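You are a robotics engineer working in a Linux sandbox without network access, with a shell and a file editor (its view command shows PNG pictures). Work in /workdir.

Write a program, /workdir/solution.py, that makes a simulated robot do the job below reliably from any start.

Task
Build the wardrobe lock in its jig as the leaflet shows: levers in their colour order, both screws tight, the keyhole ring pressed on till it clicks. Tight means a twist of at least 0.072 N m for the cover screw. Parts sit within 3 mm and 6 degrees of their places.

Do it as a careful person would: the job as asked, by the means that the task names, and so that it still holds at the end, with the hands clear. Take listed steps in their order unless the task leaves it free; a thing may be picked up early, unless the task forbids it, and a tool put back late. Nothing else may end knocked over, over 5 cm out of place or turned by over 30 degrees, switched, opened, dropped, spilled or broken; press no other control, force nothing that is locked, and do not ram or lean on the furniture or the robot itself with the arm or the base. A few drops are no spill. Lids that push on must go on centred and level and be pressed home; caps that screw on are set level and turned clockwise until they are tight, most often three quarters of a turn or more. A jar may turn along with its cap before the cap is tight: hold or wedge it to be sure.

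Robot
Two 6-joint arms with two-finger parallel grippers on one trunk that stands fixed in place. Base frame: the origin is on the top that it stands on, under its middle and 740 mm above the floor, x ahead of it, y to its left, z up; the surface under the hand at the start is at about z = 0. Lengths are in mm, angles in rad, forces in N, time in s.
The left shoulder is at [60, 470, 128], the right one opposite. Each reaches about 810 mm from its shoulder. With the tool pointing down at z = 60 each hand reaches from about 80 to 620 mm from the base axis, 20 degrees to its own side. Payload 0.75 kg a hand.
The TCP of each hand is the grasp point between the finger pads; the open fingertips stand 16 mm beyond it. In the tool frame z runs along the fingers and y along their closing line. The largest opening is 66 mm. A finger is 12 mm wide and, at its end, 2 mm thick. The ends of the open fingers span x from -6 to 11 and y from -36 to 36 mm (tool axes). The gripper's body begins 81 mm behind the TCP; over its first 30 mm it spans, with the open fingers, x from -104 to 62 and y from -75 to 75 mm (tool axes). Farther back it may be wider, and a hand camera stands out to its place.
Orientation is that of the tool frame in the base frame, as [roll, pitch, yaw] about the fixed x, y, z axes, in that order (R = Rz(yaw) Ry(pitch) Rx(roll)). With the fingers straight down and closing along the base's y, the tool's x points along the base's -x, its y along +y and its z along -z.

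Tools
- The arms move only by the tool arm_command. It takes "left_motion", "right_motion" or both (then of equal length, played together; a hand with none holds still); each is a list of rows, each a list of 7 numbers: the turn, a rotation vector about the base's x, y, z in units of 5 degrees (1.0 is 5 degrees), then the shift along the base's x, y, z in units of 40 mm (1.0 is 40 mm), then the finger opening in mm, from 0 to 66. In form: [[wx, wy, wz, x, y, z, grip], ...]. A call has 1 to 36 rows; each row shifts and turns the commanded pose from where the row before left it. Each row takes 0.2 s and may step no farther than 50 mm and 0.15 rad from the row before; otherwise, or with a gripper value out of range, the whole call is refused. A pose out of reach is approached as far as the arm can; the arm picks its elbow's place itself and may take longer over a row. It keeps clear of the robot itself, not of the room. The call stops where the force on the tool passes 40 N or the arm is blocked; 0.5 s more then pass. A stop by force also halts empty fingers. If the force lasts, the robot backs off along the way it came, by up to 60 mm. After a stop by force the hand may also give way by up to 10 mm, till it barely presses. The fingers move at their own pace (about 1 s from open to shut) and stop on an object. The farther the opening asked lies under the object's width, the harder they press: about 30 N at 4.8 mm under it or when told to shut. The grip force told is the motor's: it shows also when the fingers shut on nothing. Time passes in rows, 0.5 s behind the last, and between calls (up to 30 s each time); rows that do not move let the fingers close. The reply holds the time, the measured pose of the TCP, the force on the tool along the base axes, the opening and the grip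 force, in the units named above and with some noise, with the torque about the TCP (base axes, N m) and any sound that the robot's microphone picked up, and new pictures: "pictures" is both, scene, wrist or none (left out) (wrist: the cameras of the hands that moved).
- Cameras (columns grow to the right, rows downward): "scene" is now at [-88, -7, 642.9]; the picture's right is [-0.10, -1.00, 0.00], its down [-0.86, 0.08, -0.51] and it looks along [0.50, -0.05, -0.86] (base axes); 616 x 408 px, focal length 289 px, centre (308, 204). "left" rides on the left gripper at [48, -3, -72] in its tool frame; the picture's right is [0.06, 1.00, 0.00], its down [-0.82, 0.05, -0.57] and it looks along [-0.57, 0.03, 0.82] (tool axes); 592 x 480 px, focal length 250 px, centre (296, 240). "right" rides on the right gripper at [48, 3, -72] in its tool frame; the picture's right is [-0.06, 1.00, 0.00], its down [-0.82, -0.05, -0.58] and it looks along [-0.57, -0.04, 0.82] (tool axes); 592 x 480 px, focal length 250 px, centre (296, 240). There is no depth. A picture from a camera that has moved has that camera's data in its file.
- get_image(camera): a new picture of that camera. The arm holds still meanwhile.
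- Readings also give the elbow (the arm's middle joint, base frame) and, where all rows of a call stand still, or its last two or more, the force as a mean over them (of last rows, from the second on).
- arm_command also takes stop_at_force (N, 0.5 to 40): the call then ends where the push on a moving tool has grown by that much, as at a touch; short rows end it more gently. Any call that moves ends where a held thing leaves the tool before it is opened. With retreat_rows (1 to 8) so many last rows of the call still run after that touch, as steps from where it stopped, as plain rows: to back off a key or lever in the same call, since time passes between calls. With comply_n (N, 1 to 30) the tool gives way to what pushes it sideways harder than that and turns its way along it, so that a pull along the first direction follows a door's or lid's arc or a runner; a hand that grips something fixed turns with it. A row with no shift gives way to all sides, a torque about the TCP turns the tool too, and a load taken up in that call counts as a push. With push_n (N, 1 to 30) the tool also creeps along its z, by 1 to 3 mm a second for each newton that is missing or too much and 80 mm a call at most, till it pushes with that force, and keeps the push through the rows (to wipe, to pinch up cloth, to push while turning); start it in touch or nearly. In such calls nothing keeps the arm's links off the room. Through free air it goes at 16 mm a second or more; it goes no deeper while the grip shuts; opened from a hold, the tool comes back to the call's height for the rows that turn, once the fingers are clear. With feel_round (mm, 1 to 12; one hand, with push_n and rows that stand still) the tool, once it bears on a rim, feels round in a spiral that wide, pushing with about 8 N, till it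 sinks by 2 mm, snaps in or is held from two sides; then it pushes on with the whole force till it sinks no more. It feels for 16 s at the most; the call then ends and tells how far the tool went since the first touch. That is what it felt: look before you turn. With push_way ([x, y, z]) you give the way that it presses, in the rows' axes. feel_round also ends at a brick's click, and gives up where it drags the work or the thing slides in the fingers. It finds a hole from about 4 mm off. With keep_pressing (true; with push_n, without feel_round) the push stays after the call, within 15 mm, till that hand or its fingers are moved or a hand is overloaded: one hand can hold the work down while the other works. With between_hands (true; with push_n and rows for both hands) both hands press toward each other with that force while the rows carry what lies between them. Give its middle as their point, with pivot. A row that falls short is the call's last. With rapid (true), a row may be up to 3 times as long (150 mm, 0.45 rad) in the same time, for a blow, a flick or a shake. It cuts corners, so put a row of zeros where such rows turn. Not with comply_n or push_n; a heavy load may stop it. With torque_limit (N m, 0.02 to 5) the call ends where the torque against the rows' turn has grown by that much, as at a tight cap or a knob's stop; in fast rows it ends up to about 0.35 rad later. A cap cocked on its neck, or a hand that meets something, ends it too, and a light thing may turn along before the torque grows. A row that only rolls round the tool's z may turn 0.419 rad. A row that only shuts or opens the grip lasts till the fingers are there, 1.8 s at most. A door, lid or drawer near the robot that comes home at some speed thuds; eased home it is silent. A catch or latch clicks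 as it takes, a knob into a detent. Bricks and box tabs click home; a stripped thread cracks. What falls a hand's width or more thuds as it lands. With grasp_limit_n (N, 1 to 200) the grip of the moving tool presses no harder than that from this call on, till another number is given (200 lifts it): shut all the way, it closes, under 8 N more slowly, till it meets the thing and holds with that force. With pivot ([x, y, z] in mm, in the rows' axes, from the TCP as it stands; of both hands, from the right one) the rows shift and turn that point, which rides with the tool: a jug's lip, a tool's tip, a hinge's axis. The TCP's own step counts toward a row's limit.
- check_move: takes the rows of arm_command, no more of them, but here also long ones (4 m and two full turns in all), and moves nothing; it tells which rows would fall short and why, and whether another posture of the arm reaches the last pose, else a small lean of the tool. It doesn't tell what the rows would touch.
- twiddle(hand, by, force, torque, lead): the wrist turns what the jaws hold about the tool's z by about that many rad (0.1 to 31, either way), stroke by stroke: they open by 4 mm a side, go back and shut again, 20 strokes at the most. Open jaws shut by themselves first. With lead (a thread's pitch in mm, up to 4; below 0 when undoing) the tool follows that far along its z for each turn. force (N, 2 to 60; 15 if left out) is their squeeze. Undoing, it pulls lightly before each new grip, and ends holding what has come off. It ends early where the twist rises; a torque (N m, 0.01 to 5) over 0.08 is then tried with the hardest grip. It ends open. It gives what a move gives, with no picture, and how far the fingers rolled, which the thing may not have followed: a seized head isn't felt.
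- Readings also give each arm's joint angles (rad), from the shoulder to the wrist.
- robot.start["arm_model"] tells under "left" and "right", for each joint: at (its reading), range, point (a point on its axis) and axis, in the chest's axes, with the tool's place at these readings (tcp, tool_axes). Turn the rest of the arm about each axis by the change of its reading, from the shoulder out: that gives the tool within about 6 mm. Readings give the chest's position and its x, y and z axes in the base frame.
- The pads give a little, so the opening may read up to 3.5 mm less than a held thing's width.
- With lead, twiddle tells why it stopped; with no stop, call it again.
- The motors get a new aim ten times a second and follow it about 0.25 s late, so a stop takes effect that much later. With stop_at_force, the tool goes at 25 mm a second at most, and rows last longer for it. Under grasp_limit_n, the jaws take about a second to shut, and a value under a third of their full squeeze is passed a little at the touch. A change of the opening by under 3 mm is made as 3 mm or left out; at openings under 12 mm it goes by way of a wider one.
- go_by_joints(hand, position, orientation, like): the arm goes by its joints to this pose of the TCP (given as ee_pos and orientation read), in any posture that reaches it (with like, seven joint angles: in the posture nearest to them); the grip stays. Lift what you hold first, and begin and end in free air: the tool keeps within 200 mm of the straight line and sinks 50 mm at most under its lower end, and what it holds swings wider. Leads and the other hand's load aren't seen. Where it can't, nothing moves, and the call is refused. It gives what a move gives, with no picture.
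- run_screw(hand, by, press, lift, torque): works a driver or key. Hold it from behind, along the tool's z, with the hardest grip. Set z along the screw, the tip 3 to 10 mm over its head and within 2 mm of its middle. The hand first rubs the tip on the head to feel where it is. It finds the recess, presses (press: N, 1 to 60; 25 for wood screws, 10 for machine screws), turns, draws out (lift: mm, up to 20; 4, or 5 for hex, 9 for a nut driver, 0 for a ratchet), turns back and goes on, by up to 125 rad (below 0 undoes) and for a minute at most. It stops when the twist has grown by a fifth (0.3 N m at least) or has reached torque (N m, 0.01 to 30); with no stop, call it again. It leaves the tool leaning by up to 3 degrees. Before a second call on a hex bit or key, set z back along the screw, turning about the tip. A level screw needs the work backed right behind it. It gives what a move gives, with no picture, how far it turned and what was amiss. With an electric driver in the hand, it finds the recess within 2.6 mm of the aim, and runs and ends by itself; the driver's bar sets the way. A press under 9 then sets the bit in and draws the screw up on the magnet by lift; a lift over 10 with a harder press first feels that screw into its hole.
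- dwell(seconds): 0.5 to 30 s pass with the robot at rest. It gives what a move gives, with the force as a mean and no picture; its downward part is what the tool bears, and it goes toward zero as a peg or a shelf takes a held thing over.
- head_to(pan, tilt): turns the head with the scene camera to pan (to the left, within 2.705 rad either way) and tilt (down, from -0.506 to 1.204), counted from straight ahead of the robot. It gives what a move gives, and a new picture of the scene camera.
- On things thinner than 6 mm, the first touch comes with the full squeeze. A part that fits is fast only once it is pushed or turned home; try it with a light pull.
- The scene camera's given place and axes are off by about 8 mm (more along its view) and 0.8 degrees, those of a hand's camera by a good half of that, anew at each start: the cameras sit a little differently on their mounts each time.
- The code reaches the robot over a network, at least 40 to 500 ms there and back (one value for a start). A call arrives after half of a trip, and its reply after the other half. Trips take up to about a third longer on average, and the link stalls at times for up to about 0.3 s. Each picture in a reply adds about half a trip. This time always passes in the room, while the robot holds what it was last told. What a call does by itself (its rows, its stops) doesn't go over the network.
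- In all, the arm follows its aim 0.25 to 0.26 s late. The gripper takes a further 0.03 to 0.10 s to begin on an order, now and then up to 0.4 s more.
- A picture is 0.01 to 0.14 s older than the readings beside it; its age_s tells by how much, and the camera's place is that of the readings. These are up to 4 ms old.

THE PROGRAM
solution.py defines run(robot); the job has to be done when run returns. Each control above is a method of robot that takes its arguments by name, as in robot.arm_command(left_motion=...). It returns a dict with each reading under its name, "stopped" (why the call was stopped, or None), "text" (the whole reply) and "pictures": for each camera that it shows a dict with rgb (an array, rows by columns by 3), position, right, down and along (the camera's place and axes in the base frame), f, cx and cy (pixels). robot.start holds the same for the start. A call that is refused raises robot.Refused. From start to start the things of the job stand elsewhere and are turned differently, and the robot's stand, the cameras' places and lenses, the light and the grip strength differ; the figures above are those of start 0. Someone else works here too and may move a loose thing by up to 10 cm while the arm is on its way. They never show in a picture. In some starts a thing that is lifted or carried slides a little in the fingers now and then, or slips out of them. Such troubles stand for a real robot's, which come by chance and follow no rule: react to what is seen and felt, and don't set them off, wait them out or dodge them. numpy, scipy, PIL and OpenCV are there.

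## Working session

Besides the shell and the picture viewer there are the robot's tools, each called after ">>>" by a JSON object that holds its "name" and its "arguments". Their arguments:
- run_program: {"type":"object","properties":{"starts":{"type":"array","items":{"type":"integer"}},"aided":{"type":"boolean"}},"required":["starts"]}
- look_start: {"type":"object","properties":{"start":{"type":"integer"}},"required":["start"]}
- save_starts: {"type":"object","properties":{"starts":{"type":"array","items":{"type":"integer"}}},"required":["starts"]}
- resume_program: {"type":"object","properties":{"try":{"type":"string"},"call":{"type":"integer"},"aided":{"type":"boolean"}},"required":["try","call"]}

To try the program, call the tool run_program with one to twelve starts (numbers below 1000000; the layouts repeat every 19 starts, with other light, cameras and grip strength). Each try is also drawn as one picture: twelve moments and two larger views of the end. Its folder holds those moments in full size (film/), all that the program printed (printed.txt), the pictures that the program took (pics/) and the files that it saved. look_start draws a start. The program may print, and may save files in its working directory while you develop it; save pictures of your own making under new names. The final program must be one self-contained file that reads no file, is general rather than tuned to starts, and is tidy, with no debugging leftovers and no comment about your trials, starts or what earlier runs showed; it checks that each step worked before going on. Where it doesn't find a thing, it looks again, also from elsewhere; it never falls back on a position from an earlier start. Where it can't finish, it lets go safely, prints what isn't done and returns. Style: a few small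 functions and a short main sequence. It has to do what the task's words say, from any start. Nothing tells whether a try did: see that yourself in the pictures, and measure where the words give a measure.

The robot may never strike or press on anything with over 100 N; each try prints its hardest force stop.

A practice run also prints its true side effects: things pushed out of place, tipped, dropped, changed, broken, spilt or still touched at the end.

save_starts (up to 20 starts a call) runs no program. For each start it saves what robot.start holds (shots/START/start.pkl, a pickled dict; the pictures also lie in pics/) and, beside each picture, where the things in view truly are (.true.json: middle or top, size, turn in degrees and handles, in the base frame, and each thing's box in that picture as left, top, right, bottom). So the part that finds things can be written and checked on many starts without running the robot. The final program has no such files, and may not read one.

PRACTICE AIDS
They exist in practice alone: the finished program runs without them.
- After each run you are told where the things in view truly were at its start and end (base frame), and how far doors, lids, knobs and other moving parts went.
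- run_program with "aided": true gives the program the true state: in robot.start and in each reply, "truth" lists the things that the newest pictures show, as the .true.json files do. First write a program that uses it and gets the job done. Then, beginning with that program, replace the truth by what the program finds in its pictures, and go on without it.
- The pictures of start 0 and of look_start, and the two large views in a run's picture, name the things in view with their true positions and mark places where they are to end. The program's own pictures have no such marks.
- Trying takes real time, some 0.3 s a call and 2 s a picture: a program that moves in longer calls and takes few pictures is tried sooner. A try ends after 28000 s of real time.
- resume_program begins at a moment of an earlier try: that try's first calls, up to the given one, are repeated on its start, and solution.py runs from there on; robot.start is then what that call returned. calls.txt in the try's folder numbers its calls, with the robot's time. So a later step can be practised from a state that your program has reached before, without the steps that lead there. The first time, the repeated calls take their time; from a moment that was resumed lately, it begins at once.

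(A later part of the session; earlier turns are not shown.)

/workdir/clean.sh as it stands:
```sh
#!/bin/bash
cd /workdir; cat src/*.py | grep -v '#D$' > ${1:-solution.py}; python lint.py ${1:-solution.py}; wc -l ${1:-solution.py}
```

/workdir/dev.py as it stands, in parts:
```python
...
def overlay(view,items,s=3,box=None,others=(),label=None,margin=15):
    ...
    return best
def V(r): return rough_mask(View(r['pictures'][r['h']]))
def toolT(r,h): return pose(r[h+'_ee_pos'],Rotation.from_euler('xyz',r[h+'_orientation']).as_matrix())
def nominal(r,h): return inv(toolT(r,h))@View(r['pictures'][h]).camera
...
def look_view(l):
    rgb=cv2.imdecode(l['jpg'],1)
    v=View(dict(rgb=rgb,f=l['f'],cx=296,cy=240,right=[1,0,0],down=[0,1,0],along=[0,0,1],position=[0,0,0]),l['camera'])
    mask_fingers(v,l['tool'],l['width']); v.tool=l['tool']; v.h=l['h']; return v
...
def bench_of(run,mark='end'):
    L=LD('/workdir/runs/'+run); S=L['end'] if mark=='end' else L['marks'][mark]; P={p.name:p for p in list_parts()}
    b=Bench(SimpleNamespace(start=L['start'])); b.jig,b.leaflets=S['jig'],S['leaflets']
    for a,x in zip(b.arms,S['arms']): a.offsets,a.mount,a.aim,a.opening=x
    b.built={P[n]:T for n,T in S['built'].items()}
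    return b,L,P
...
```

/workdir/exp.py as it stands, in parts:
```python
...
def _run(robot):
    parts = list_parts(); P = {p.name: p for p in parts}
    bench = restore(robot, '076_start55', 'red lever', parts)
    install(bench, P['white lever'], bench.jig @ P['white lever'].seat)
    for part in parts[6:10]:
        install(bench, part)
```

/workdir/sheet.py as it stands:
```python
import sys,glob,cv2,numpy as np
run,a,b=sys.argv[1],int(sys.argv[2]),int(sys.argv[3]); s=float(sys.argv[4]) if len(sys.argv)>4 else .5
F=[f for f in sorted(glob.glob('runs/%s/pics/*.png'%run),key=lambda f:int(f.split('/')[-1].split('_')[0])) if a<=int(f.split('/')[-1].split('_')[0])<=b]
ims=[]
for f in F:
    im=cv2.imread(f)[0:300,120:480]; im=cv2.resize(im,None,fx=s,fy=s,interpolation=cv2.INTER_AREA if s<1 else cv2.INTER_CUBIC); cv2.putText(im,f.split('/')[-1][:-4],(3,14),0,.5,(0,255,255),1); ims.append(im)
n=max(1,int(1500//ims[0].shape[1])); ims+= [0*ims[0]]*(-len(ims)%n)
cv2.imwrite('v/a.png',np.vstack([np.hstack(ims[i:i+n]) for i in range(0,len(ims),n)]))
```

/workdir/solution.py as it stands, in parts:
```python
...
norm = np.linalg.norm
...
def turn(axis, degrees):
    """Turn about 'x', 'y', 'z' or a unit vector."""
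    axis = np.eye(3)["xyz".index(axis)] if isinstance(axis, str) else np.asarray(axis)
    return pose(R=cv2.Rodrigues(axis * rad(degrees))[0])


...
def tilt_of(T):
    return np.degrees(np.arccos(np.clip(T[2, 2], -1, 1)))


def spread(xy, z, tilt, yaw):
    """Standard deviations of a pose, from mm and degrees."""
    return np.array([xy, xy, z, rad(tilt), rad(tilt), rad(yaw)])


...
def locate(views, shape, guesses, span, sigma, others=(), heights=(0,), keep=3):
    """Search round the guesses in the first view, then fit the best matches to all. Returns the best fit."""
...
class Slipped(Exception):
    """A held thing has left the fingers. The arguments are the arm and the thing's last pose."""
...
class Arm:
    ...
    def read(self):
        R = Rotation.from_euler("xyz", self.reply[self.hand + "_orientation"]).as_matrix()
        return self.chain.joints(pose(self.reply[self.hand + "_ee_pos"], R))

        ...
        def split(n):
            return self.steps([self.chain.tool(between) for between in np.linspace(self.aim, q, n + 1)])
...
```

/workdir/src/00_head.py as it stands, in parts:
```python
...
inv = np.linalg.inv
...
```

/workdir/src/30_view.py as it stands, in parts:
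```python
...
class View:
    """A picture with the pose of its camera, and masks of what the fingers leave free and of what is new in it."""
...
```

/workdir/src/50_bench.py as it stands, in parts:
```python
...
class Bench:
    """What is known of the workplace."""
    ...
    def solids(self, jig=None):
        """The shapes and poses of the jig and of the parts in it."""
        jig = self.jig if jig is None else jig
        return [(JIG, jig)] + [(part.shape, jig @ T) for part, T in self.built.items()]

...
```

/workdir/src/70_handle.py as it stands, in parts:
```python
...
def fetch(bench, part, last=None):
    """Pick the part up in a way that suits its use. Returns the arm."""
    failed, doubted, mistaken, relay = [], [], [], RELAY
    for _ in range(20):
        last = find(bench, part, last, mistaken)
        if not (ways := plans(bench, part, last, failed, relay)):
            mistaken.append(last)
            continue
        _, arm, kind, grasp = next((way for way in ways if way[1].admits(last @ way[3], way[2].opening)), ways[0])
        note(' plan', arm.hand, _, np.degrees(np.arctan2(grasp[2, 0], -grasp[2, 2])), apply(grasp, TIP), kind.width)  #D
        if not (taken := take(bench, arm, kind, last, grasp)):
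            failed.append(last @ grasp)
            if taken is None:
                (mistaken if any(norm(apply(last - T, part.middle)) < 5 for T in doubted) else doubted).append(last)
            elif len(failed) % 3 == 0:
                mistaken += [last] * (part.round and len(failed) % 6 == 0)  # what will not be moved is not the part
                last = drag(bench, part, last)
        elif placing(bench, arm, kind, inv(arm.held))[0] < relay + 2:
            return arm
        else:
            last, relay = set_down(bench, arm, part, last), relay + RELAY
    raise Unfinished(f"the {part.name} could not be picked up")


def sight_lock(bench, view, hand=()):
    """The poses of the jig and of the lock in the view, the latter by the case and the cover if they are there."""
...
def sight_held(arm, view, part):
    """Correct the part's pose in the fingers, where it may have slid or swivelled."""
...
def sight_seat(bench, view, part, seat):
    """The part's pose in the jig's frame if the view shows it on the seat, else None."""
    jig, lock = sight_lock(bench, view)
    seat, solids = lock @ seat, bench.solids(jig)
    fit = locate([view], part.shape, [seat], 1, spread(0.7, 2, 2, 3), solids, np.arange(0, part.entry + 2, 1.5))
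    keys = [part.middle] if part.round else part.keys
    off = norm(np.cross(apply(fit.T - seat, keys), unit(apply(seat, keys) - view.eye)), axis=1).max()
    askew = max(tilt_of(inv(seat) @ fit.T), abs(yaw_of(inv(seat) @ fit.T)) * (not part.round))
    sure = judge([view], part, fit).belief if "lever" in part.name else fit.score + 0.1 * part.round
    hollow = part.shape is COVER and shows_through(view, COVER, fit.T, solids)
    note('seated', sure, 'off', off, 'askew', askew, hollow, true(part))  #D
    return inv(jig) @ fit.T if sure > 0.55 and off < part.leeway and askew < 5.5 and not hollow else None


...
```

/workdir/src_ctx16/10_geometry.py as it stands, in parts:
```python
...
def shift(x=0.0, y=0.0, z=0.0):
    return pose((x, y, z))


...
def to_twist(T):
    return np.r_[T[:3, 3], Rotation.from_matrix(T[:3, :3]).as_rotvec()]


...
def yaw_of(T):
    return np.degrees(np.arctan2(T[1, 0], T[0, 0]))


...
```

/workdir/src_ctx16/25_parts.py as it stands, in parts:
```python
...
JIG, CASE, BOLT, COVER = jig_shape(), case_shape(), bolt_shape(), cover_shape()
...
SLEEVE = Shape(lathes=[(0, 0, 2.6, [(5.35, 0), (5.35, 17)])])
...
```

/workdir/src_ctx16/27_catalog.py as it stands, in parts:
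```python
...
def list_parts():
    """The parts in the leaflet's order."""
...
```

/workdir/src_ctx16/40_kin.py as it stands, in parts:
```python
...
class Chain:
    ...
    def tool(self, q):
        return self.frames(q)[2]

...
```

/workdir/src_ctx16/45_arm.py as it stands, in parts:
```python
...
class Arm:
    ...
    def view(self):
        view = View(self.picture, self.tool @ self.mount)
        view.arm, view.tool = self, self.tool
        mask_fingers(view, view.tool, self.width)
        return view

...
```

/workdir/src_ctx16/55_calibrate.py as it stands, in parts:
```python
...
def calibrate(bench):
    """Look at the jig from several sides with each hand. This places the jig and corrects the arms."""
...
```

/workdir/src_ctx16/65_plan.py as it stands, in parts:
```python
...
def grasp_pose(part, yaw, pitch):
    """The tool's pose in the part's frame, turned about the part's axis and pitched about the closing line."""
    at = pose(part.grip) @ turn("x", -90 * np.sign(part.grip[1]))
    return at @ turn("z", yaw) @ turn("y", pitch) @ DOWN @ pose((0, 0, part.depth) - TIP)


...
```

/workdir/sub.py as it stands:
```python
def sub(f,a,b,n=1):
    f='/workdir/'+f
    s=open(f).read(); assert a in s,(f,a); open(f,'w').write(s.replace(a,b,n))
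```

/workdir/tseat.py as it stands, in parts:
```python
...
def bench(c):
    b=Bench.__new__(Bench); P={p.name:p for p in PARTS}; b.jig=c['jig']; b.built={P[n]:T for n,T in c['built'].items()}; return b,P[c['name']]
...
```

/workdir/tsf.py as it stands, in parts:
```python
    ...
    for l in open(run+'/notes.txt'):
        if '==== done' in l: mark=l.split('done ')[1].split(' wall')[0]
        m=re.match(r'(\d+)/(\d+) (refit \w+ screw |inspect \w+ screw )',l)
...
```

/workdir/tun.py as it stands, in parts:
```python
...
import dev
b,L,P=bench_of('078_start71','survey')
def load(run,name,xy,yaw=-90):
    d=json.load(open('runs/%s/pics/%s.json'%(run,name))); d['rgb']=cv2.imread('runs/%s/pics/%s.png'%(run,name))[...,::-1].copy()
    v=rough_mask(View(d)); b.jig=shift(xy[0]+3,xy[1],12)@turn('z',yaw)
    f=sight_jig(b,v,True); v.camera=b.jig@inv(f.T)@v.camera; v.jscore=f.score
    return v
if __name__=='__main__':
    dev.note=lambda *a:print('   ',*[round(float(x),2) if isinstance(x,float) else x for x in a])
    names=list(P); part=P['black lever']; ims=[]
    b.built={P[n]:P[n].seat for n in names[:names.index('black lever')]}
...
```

View /workdir/v/a.png

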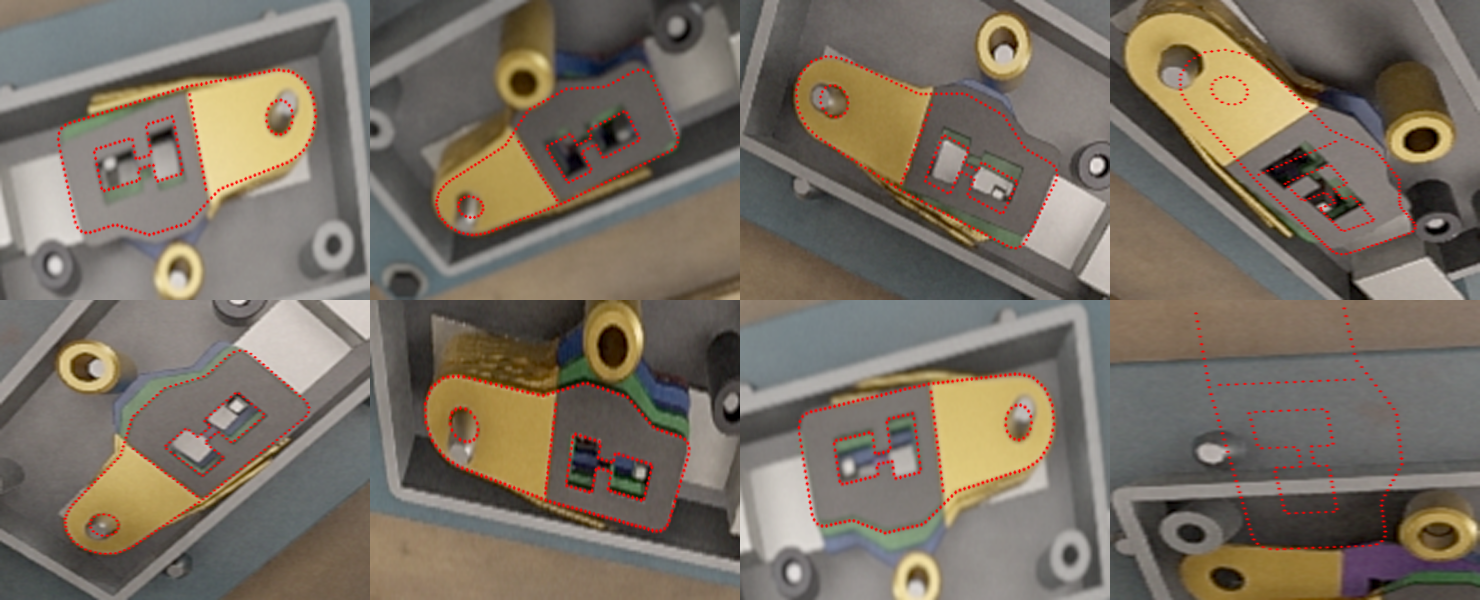

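```bash
cd /workdir && cp solution.py v/solution_080.py && cat > /tmp/e.py <<'EOF'
from sub import sub
sub('src/70_handle.py', '''    fit = locate([view], part.shape, [seat], 1, spread(0.7, 2, 2, 3), solids, np.arange(0, part.entry + 2, 1.5))
''', '''    swung = [seat @ turn("z", yaw) for yaw in ((0, -4, 4) if "lever" in part.name else [0])]
    fits = [locate([view], part.shape, [T], 1, spread(0.7, 2, 2, 3), solids, np.arange(0, part.entry + 2, 1.5))
            for T in swung]
    fit = max(fits, key=lambda fit: fit.merit + 0.03 * (fit is fits[0]))
''')
sub('src/70_handle.py', '''            failed.append(last @ grasp)
''', '''            if "lever" in part.name and norm((last - bench.jig @ part.seat)[:3, 3]) < 3 and tilt_of(last) < 3:
                raise Slipped(arm, last)  # it lies flat on its pin, and the fingers may have straightened it
            failed.append(last @ grasp)
''')
EOF
PYTHONPATH=. python /tmp/e.py; (python tun.py | grep -v score | head -6) & cat > t.py <<'EOF'
from dev import *
import dev,re
out=[]
dev.note=lambda *a: out.append(a)
for run in ('078_start54','078_start70','078_start71','076_start55'):
    b,L,P=bench_of(run); built=dict(b.built); names=list(P); N=open('runs/%s/notes.txt'%run).read().split('\n'); cur='case'
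    for l in N:
        if '==== done' in l:
            n=l.split('done ')[1].split(' wall')[0]
            if n in names[:-1]: cur=names[names.index(n)+1]
        elif ' seated ' in l and 'lever' in cur:
            w=l.split(); i=int(w[0].split('/')[1]); b.built={p:T for p,T in built.items() if names.index(p.name)<names.index(cur)}
            r=sight_seat(b,look_view(L['looks'][i]),P[cur],P[cur].seat); a=out[-1]
            if abs(a[1]-float(w[2]))>0.03 or r is None: print(run[-2:],cur[:5],w[2],w[4],w[6],'-> %.2f %.2f %.2f'%(a[1],a[3],a[5]),r is not None,' '.join(w[8:]))
# the new branch of fetch
b,L,P=bench_of('078_start70','green lever'); part=P['black lever']
dev.find=lambda *a: b.jig@part.seat@turn('z',6); dev.take=lambda *a: False
for a in b.arms: a.admits=lambda *a: True
try: fetch(b,part)
except Slipped as s: print('slipped',s.args[0].hand)
EOF
time python t.py; wait
```

```text
429_left 0.61
    seated 0.0 off 0.41 askew 4.38 False 
431_left 0.62
    seated 0.57 off 0.24 askew 3.2 False 
434_right 0.64
    seated 0.76 off 0.04 askew 4.82 False 
54 white 0.00 9.39 0.15 -> 0.00 9.36 0.33 False [([313, -89, 31], -90, 18)]
54 white 0.46 2.91 1.45 -> 0.46 3.07 1.32 False [([313, -89, 31], -90, 18)]
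70 white 0.59 6.15 5.29 -> 0.60 6.19 5.32 False [([213, 11, 31], -90, 18)]
70 white 0.41 1.45 0.57 -> 0.42 1.44 0.49 False [([213, 11, 31], -90, 18)]
70 white 0.00 9.39 1.08 -> 0.00 9.32 0.94 False [([213, 11, 31], -89, 17)]
70 white 0.38 2.87 1.83 -> 0.46 7.58 8.38 False [([213, 11, 31], -89, 17)]
71 blue  0.54 1.81 1.88 -> 0.54 1.82 1.89 False [([217, 11, 32], -89, 166)]
71 blue  0.38 2.06 2.56 -> 0.43 2.62 5.33 False [([217, 11, 32], -89, 166)]
55 white 0.30 0.43 1.27 -> 0.34 0.83 1.79 False [([262, -122, 22], -90, 0)]
55 white 0.31 1.30 0.93 -> 0.32 1.31 1.08 False [([262, -122, 22], -90, 0)]
55 white 0.34 0.70 2.18 -> 0.35 0.68 2.18 False [([265, -122, 22], -94, 0)]
55 white 0.38 1.57 0.83 -> 0.37 1.55 0.60 False [([265, -122, 22], -94, 0)]
slipped left
real	0m11.075s
user	0m21.074s
sys	0m0.446s
```

```bash
cd /workdir && ./clean.sh && diff v/solution_080.py solution.py; python -c "import runpy; runpy.run_path('solution.py')"; grep -nE "note\(|checkpoint|LOG|open\(" solution.py | head
```

```text
2151 solution.py
1679a1680,1681
>             if "lever" in part.name and norm((last - bench.jig @ part.seat)[:3, 3]) < 3 and tilt_of(last) < 3:
>                 raise Slipped(arm, last)  # it lies flat on its pin, and the fingers may have straightened it
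1809c1811,1814
<     fit = locate([view], part.shape, [seat], 1, spread(0.7, 2, 2, 3), solids, np.arange(0, part.entry + 2, 1.5))
---
>     swung = [seat @ turn("z", yaw) for yaw in ((0, -4, 4) if "lever" in part.name else [0])]
>     fits = [locate([view], part.shape, [T], 1, spread(0.7, 2, 2, 3), solids, np.arange(0, part.entry + 2, 1.5))
>             for T in swung]
>     fit = max(fits, key=lambda fit: fit.merit + 0.03 * (fit is fits[0]))
```

>>> {"name": "run_program", "arguments": {"starts": [110,111,112]}}

```text
start 110: the program ran to its end; ended at 2494 s after 1087 calls; force stops 0; side effects: none; picture: runs/081_start110/film.png
truly, at the start (base frame, mm): lock case middle [389.0, -1.0, 24.0], turned -133.0 degrees; lock bolt middle [275.0, -194.0, 21.0], turned -86.0 degrees; guide sleeve middle [452.0, 325.0, 9.0], turned -7.0 degrees; key barrel middle [158.0, -8.0, 14.0], turned -51.0 degrees; red lock lever middle [350.0, 291.0, 23.0], turned -89.0 degrees; white lock lever middle [232.0, 208.0, 23.0], turned -90.0 degrees; blue lock lever middle [290.0, 308.0, 23.0], turned -90.0 degrees; purple lock lever middle [334.0, 209.0, 13.0], turned -88.0 degrees; green lock lever middle [236.0, 293.0, 23.0], turned -90.0 degrees; black lock lever middle [290.0, 227.0, 23.0], turned -87.0 degrees; lock cover middle [388.0, -192.0, 23.0], turned -96.0 degrees; cover screw middle [432.0, 150.0, 4.0], turned 0.0 degrees; keyhole ring middle [181.0, 79.0, 4.0], turned 70.0 degrees; lock leaflet middle [575.0, -27.0, 133.0], turned -88.0 degrees; new spring middle [243.0, 560.0, 20.0], turned -90.0 degrees; bridge plate middle [283.0, 740.0, 92.0], turned -90.0 degrees
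truly, at the end (base frame, mm): lock case middle [253.0, 20.0, 27.0], turned -90.0 degrees; lock bolt middle [264.0, 32.0, 24.0], turned -90.0 degrees; key barrel middle [237.0, 19.0, 29.0], turned -9.0 degrees; lock cover middle [253.0, 19.0, 34.0], turned -90.0 degrees; cover screw middle [235.0, -21.0, 32.0], turned 152.0 degrees; cover screw middle [235.0, 61.0, 32.0], turned -115.0 degrees; keyhole ring middle [237.0, 19.0, 39.0], turned 22.0 degrees; cross screwdriver middle [332.0, -354.0, 15.0], turned -7.0 degrees; new spring middle [243.0, 560.0, 20.0], turned -90.0 degrees; latch tongue middle [293.0, 740.0, 87.0], turned -90.0 degrees; bridge plate middle [283.0, 740.0, 92.0], turned -90.0 degrees; handle leaflet middle [582.0, 740.0, 133.0], turned -90.0 degrees
Done: the lock is built, both screws are tight and the keyhole ring has clicked.

start 111: the program ran to its end; ended at 3669 s after 1788 calls; force stops 0; side effects: none; picture: runs/081_start111/film.png
truly, at the start (base frame, mm): lock case middle [202.0, -107.0, 21.0], turned -138.0 degrees; lock bolt middle [363.0, -289.0, 31.0], turned -90.0 degrees; guide sleeve middle [468.0, 70.0, 9.0], turned 67.0 degrees; key barrel middle [219.0, -189.0, 14.0], turned 119.0 degrees; red lock lever middle [401.0, 208.0, 23.0], turned -90.0 degrees; white lock lever middle [282.0, 108.0, 23.0], turned -90.0 degrees; blue lock lever middle [351.0, 208.0, 23.0], turned -85.0 degrees; purple lock lever middle [402.0, 108.0, 23.0], turned -90.0 degrees; green lock lever middle [280.0, 208.0, 23.0], turned -90.0 degrees; black lock lever middle [344.0, 112.0, 23.0], turned -91.0 degrees; lock cover middle [431.0, -295.0, 23.0], turned -92.0 degrees; cover screw middle [485.0, 20.0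, 4.0], turned 151.0 degrees; keyhole ring middle [388.0, -43.0, 4.0], turned -32.0 degrees; lock leaflet middle [626.0, -51.0, 133.0], turned -90.0 degrees; cross screwdriver middle [337.0, -426.0, 15.0], turned -6.0 degrees; new spring middle [293.0, 460.0, 20.0], turned -90.0 degrees
truly, at the end (base frame, mm): lock case middle [303.0, -80.0, 27.0], turned -91.0 degrees; lock bolt middle [313.0, -67.0, 24.0], turned -91.0 degrees; key barrel middle [286.0, -80.0, 29.0], turned 10.0 degrees; red lock lever middle [311.0, -89.0, 19.0], turned -91.0 degrees; white lock lever middle [312.0, -89.0, 21.0], turned -91.0 degrees; blue lock lever middle [309.0, -89.0, 24.0], turned -91.0 degrees; purple lock lever middle [311.0, -89.0, 26.0], turned -89.0 degrees; green lock lever middle [309.0, -89.0, 29.0], turned -88.0 degrees; black lock lever middle [309.0, -89.0, 32.0], turned -85.0 degrees; lock cover middle [370.0, -148.0, 10.0], turned -85.0 degrees; cover screw middle [285.0, -120.0, 32.0], turned 111.0 degrees; keyhole ring middle [389.0, -41.0, 4.0], turned -31.0 degrees; cross screwdriver middle [335.0, -424.0, 15.0], turned -7.0 degrees; new spring middle [293.0, 460.0, 20.0], turned -90.0 degrees; bridge plate middle [333.0, 640.0, 92.0], turned -90.0 degrees; latch tongue middle [343.0, 640.0, 87.0], turned -90.0 degrees
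Not done: the cover could not be picked up. Parts that are not in the lock: cover, keyhole ring.

start 112: the program ran to its end; ended at 1724 s after 643 calls; force stops 3, the hardest at 49 N; side effects: none; picture: runs/081_start112/film.png
truly, at the start (base frame, mm): lock case middle [152.0, -184.0, 21.0], turned -35.0 degrees; lock bolt middle [313.0, -339.0, 31.0], turned -90.0 degrees; guide sleeve middle [163.0, 159.0, 9.0], turned 0.0 degrees; key barrel middle [367.0, -115.0, 23.0], turned 102.0 degrees; red lock lever middle [351.0, 158.0, 23.0], turned -90.0 degrees; white lock lever middle [232.0, 58.0, 23.0], turned -90.0 degrees; blue lock lever middle [290.0, 158.0, 23.0], turned -90.0 degrees; purple lock lever middle [334.0, 74.0, 18.0], turned -96.0 degrees; green lock lever middle [230.0, 158.0, 23.0], turned -90.0 degrees; black lock lever middle [276.0, 71.0, 18.0], turned -92.0 degrees; lock cover middle [380.0, -341.0, 23.0], turned -91.0 degrees; keyhole ring middle [54.0, -306.0, 4.0], turned 72.0 degrees; lock leaflet middle [573.0, -136.0, 133.0], turned -89.0 degrees; new spring middle [243.0, 410.0, 20.0], turned -90.0 degrees; cross screwdriver middle [284.0, -487.0, 15.0], turned 32.0 degrees
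truly, at the end (base frame, mm): lock case middle [254.0, -130.0, 27.0], turned -90.0 degrees; lock bolt middle [264.0, -121.0, 24.0], turned -90.0 degrees; guide sleeve middle [237.0, -103.0, 20.0], turned -157.0 degrees; key barrel middle [237.0, -130.0, 29.0], turned 56.0 degrees; red lock lever middle [351.0, 158.0, 23.0], turned -90.0 degrees; white lock lever middle [232.0, 58.0, 23.0], turned -90.0 degrees; blue lock lever middle [290.0, 158.0, 23.0], turned -90.0 degrees; purple lock lever middle [334.0, 74.0, 18.0], turned -96.0 degrees; green lock lever middle [230.0, 158.0, 23.0], turned -90.0 degrees; black lock lever middle [276.0, 71.0, 18.0], turned -92.0 degrees; lock cover middle [380.0, -341.0, 23.0], turned -91.0 degrees; keyhole ring middle [54.0, -306.0, 4.0], turned 72.0 degrees; latch tongue middle [293.0, 590.0, 87.0], turned -90.0 degrees; bridge plate middle [283.0, 590.0, 92.0], turned -90.0 degrees; cross screwdriver middle [284.0, -487.0, 15.0], turned 32.0 degrees; new spring middle [243.0, 410.0, 20.0], turned -90.0 degrees
Not done: the guide sleeve could not be picked up. Parts that are not in the lock: guide sleeve, red lever, white lever, blue lever, purple lever, green lever, black lever, cover, first screw, second screw, keyhole ring.
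```

```bash
cd /workdir && cp solution.py v/solution_081.py && for s in 111 112; do ls runs/081_start$s/pics/*.png | xargs -n1 basename | sort -n | sed 's/.png//; s/_left/l/; s/_right/r/' | tr '\n' ' ' | cut -c150-; echo; done; python sheet.py 081_start112 175 400 0.6
```

```text
 091r 094r 105r 108r 110r 113r 125r 129r 146r 149r 152l 155l 158l 166l 168l 172l 181l 189l 196l 215l 219r 221r 224r 235r 238r 250r 253l 255l 258l 267l 274l 284l 286l 288l 291l 300l 306l 318l 321r 323r 326r 334r 341r 347r 357r 361l 363l 366l 377l 379l 383l 392l 394l 397l 421l 423l 426l 436l 438l 441l 450l 452l 455l 477r 479r 482r 493r 498r 502r 513r 517l 519l 522l 530l 534l 543l 546l 548l 551l 561l 565l 574l 576l 579l 582l 594l 598l 606l 610r 612r 615r 623r 630r 640r 643r 646r 648r 650r 653r 657l 659l 661l 663l 666r 682r 684r 686r 689r 698r 700r 754r 756r 758r 760r 772r 774r 776r 779l 781l 784l 798l 800l 803l 821l 823l 826l 839l 845l 860l 862l 864l 867r 869r 872r 874r 876r 879r 890r 892r 895r 897r 899r 901r 903r 907r 909r 911r 913r 915r 918r 921r 923r 927l 930r 932r 934r 936r 939r 949r 956r 1000r 1002r 1004r 1017r 1019r 1023r 1025r 1027r 1032l 1044l 1046l 1049l 1059l 1061l 1065r 1084r 1086r 1089r 1091r 1093r 1095r 1097r 1100r 1103l 1105l 1107l 1109l 1113r 1125r 1129r 1132r 1161r 1163r 1165r 1168l 1170l 1174r 1185r 1190r 1207r 1209r 1211r 1214l 1216l 1219l 1229l 1234l 1236l 1269l 1271l 1273l 1275l 1277l 1281r 1291r 1293r 1296r 1307r 1311r 1333r 1335r 1337r 1384r 1432r 1434r 1437r 1451r 1454r 1462r 1481r 1487r 1511r 1513r 1515r 1517r 1519r 1521r 1524r 1527r 1530r 1532r 1535r 1542r 1544r 1548r 1558r 1560r 1563r 1581r 1583r 1586r 1594r 1596r 1599r 1607r 1609r 1612r 1635r 1637r 1640r 1646r 1648r 1651r 1658r 1660r 1663r 1682r 1684r 1687r 1697r 1699r 1702r 1713r 1715r 1718r 1738r 1740r 1743r 1749r 1751r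 1754r 1763r 1765r 1769r 1792r 1794r 1797r 1802r 1804r 1807r 1812r 1814r 1817r 1835r 1837r 1840r 1848r 1850r 1853r 

 088r 097r 101r 112r 114r 117r 120r 129r 134r 152r 154r 157r 160l 162l 167r 169r 171r 174r 176r 180l 183l 185l 187l 191r 193r 196r 205r 207r 219r 222r 224r 227r 236r 238r 248r 254r 266r 272r 283r 286r 293r 295r 297r 299r 303r 305r 307r 310r 317r 319r 322r 324r 326r 329r 335r 337r 340r 354r 356r 359r 361r 363r 367r 369r 371r 374r 376r 378r 381r 389r 391r 394r 396r 398r 401r 420r 423r 426r 428r 430r 433r 440r 442r 446r 451r 453r 456r 472r 474r 477r 479r 481r 483r 485r 488r 494r 496r 499r 502r 504r 506r 509r 511r 514r 517r 519r 521r 524r 536r 538r 542r 544r 546r 549r 551r 553r 556r 559r 561r 563r 567r 570r 574l 577r 579r 582r 584r 586r 590r 592r 594r 597r 599r 601r 604r 619r 621r 624r 626r 628r 631r 638r 640r 643r 650r 652r 656r 676r 678r 681r 683r 685r 688r 694r 696r 699r 
```

View /workdir/v/a.png

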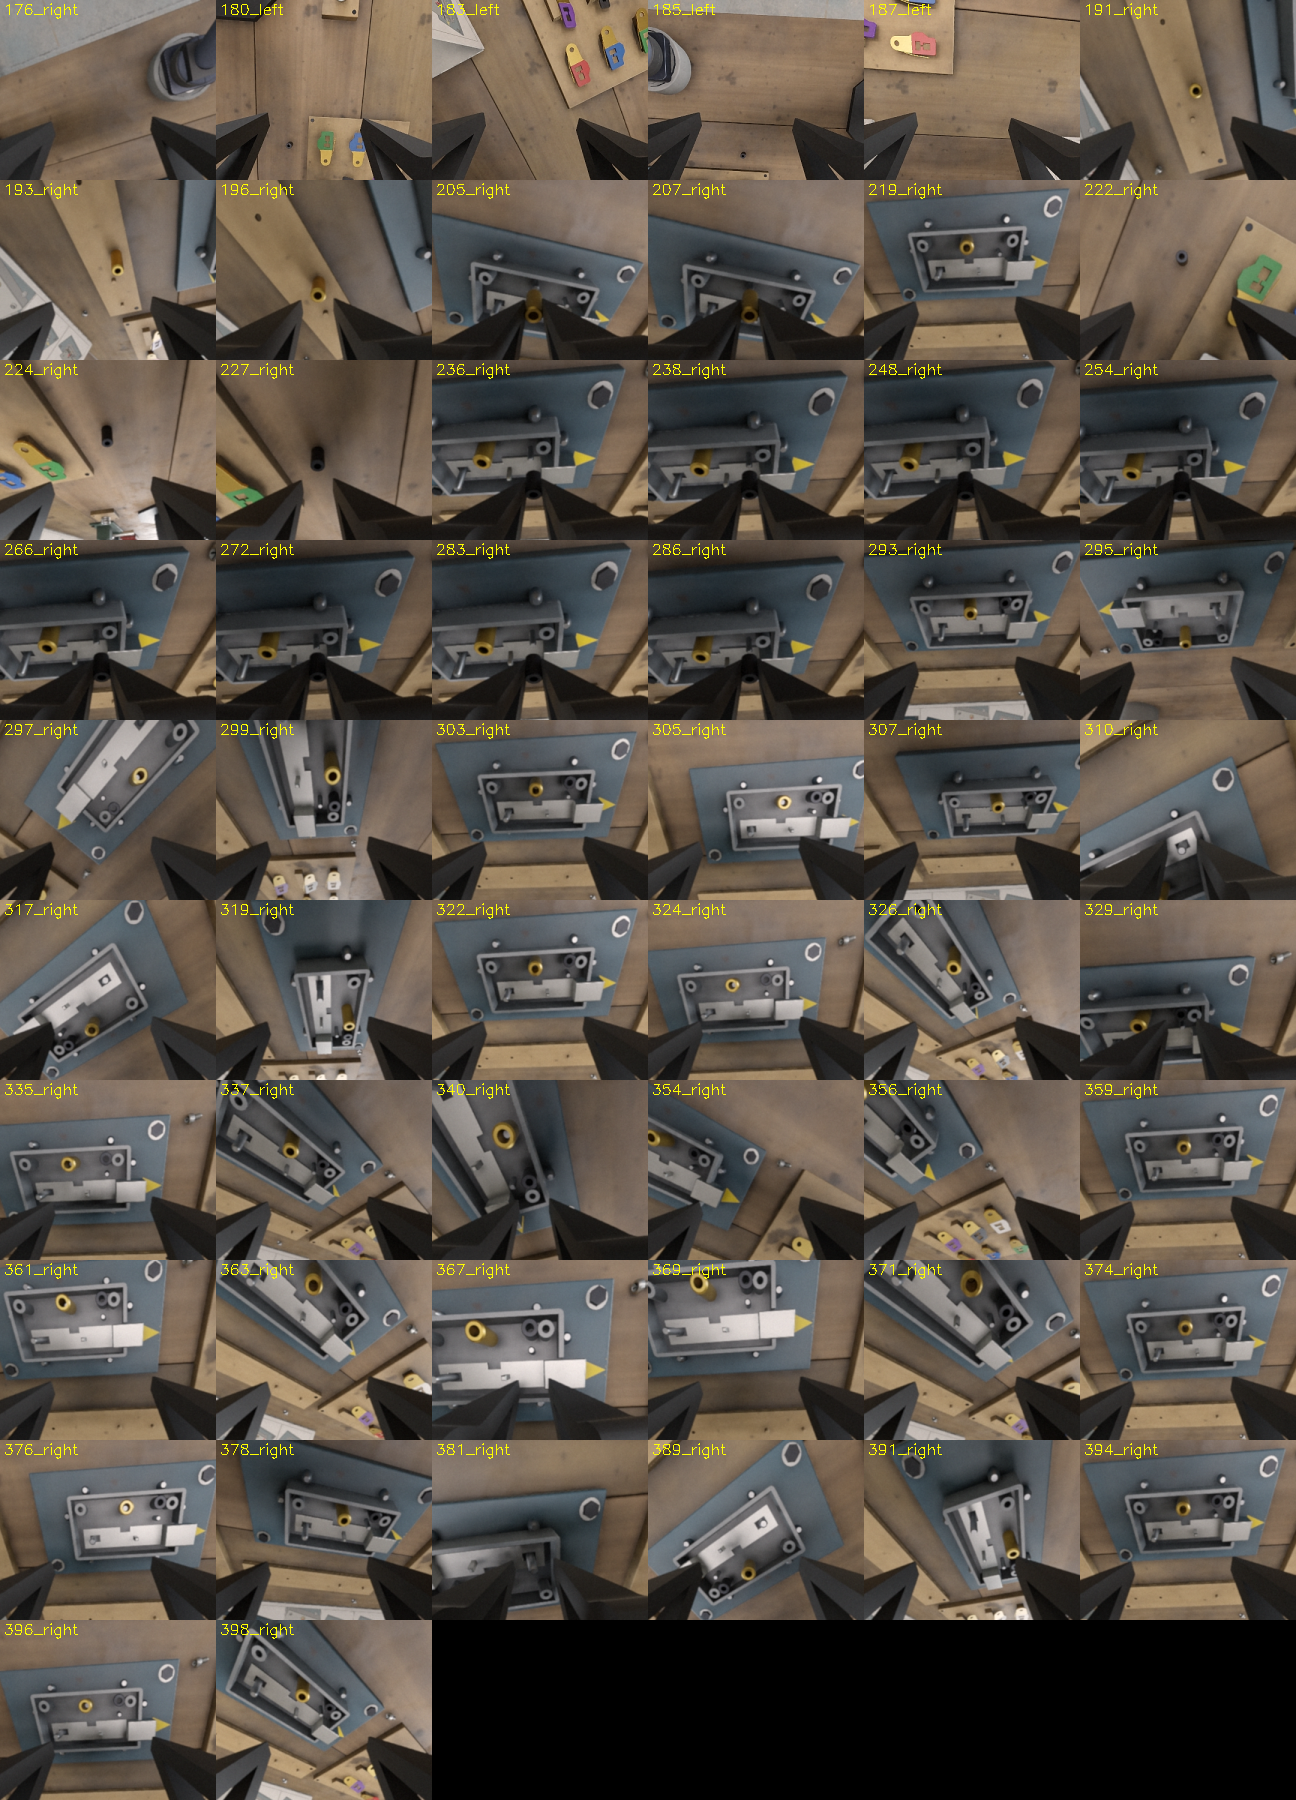

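```bash
cd /workdir && python sheet.py 081_start111 1290 1565 0.65
```

```text
(no output)
```

View /workdir/v/a.png

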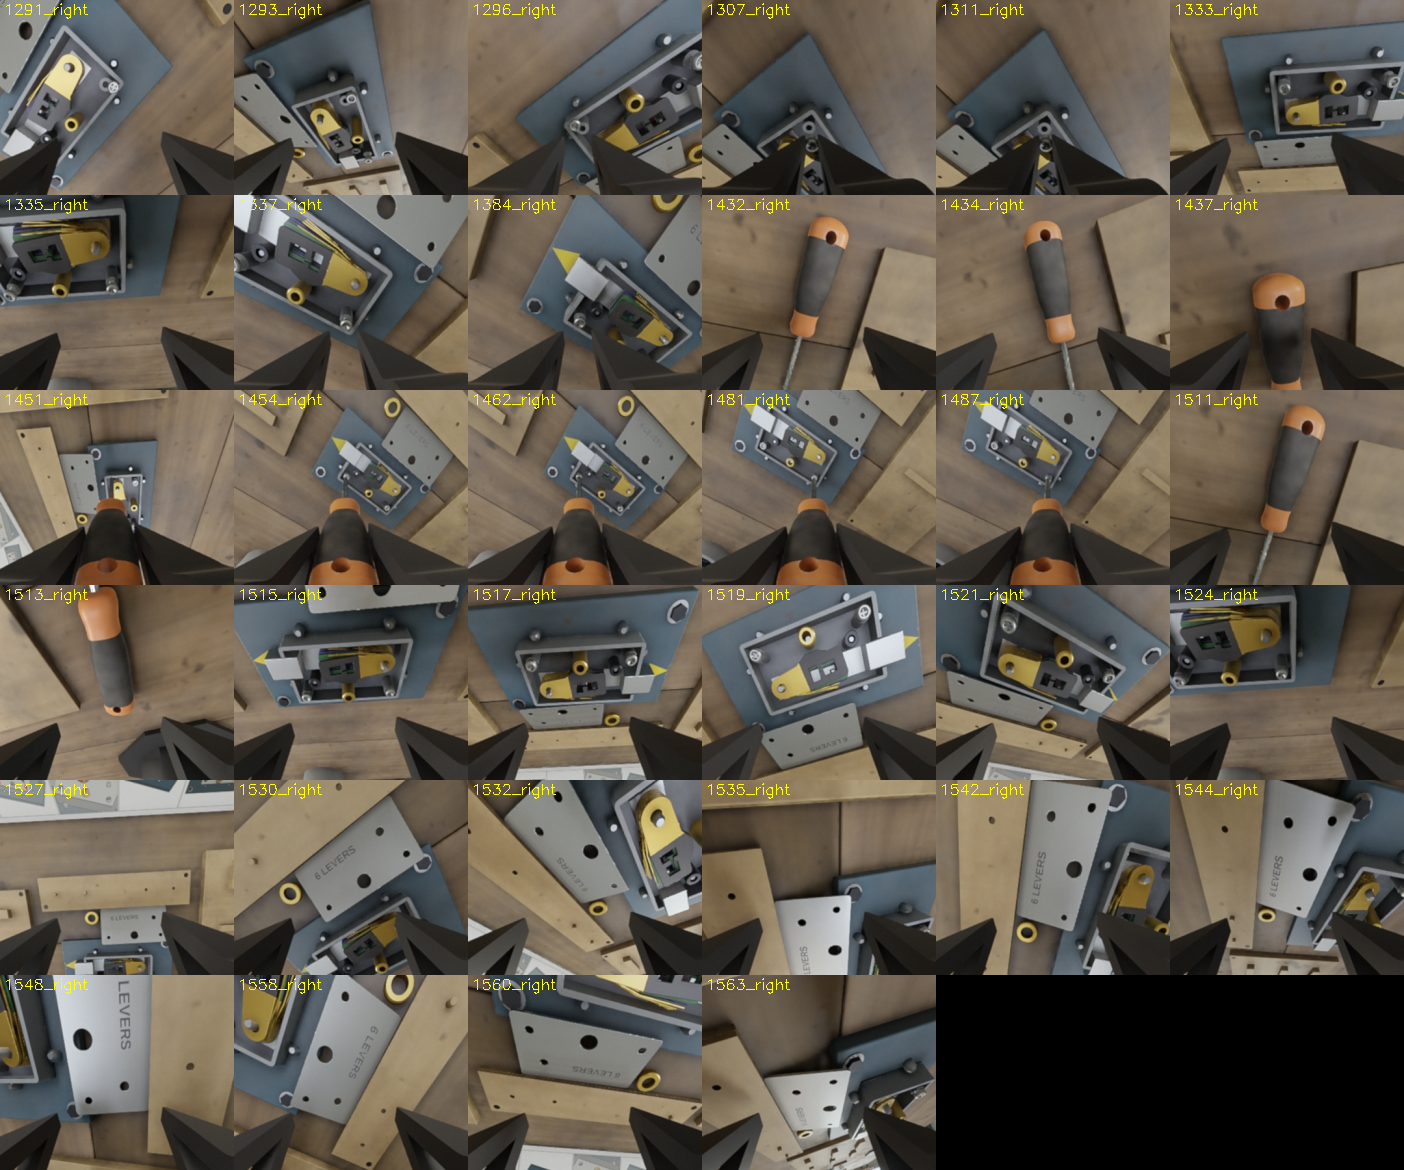

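>>> {"name": "save_starts", "arguments": {"starts": [111,112]}}

```text
shots/111: start.pkl, pics/000_scene.true.json, pics/000_right.true.json, pics/000_left.true.json
shots/112: start.pkl, pics/000_scene.true.json, pics/000_right.true.json, pics/000_left.true.json
```

```bash
cd /workdir && python sheet.py 081_start111 935 1285 0.58; cat > replay.py <<'EOF'
from dev import *
import dev
def replay(run,start):
    S=pickle.load(open('shots/%d/start.pkl'%start,'rb')); b=Bench(SimpleNamespace(start=S)); D='runs/%s/pics/'%run
    F=sorted([f.split('/')[-1][:-4] for f in glob.glob(D+'*.png')],key=lambda n:int(n.split('_')[0]))[3:]
    def pic(n):
        d=json.load(open(D+n+'.json')); d['rgb']=cv2.imread(D+n+'.png')[...,::-1].copy(); return d
    nom={a.hand:a.mount.copy() for a in b.arms}; it=iter(F)
    def at(n,width=66):
        a=b.arms['left' in n]; a.picture=pic(n); T=View(a.picture).camera@inv(nom[a.hand])
        a.reply={**S,a.hand+'_ee_pos':T[:3,3],a.hand+'_orientation':Rotation.from_matrix(T[:3,:3]).as_euler('xyz'),a.hand+'_width':width}; return a
    b.robot.head_to=lambda **k:{'pictures':{'scene':pic(next(it))}}
    b.go=lambda arm,T:at(next(it))
    for a in b.arms: a.look=a.view
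    calibrate(b); return b,at
if __name__=='__main__':
    b,at=replay('081_start112',112); print(b.jig[:3,3],yaw_of(b.jig)); P={p.name:p for p in list_parts()}
    dev.note=lambda *a:print('   ',*[round(float(x),2) if isinstance(x,float) else x for x in a]); dev.tw=lambda T:to_twist(T)*[1,1,1,57,57,57]
    b.built={P[n]:P[n].seat for n in ('case','bolt','key barrel')}; part=P['guide sleeve']; ims=[]
    a=at('227_right',19.7); v=a.view(); f=locate([v],SLEEVE,[shift(163,159,0)],12,spread(4,1,1,3)); print('pick',f.score,f.T[:3,3],'tool tilt',tilt_of(a.tool))
    pitch=180-tilt_of(a.tool)
    a.held=inv(min((grasp_pose(part,0,s*round(pitch,-1)) for s in (1,-1)),key=lambda g:abs(g[2,0]-a.tool[2,0])))
    for n in (236,238,248,254,266,272,283,286):
        a=at('%d_right'%n,10.2); v=a.view(); sight_held(a,v,part); hand=[(SLEEVE,a.tool@a.held)]
        fits=[locate([v],JIG,[b.jig],span,spread(2,1,.5,1),b.solids()[1:]+hand,keep=1) for span in (0,5)]
        jig,lock=sight_lock(b,v,hand)
        print(n,[(round(f.score,2),f.count) for f in fits],'jig',dev.tw(inv(b.jig)@jig),'miss',(a.tool@a.held-lock@part.seat)[:3,3])
        ims.append(overlay(v,[(JIG,jig),(CASE,lock),hand[0]],s=1.5,box=(130,40,430,260)))
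    cv2.imwrite('v/b.png',np.vstack([np.hstack(ims[:4]),np.hstack(ims[4:])])[...,::-1])
EOF
time python replay.py
```

```text
[ 250.94 -131.27   11.75] -90.06497301527068
pick 0.7186827496422682 [162.65 159.29  -0.49] tool tilt 159.94535913269078
     held 0.77 37 [-1.95 -0.26 -0.05 -0.01 -0.6   0.01] 
236 [(np.float64(0.57), 301), (np.float64(0.57), 301)] jig [ 0.47 -0.01 -0.05 -0.01  0.24 -0.02] miss [ 1.68  1.63 30.67]
     held 0.79 37 [-0.05 -0.04  0.08 -0.01  0.    0.01] 
238 [(np.float64(0.57), 287), (np.float64(0.57), 287)] jig [ 0.62 -0.14 -0.22 -0.18  0.36  0.05] miss [ 0.93 -0.24 23.78]
     held 0.83 36 [-1.17 -0.05  0.32  0.    2.39 -0.  ] 
248 [(np.float64(0.54), 288), (np.float64(0.55), 288)] jig [ 0.68  0.21  0.16 -0.01  0.24 -0.01] miss [ 4.13  3.35 27.27]
     held 0.76 36 [ 0.06  0.04 -0.09 -0.    0.    0.  ] 
254 [(np.float64(0.57), 286), (np.float64(0.57), 286)] jig [ 0.57  0.08 -0.18 -0.18  0.32  0.03] miss [-0.56  0.11 22.35]
     held 0.88 35 [-0.63 -0.11 -0.22  0.    0.   -0.  ] 
266 [(np.float64(0.56), 285), (np.float64(0.56), 285)] jig [ 0.77  0.1   0.16 -0.13  0.32 -0.02] miss [ 2.17  2.8  27.8 ]
     held 0.86 35 [ 0.01  0.09 -0.06 -0.    0.    0.  ] 
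272 [(np.float64(0.54), 284), (np.float64(0.54), 284)] jig [ 0.67 -0.13  0.01 -0.    0.26  0.  ] miss [ 0.76  0.2  23.28]
     held 0.81 34 [-0.77 -0.08 -0.34  0.    0.01 -0.  ] 
283 [(np.float64(0.54), 287), (np.float64(0.54), 286)] jig [ 0.62  0.17 -0.07 -0.1   0.28 -0.03] miss [ 3.28 -0.49 26.24]
     held 0.82 34 [ 0.07  0.01 -0.05 -0.    0.01  0.  ] 
286 [(np.float64(0.54), 286), (np.float64(0.54), 285)] jig [ 0.53 -0.31  0.04 -0.03  0.26  0.01] miss [-1.45 -0.22 23.5 ]
real	0m10.051s
user	0m9.878s
sys	0m0.324s
```

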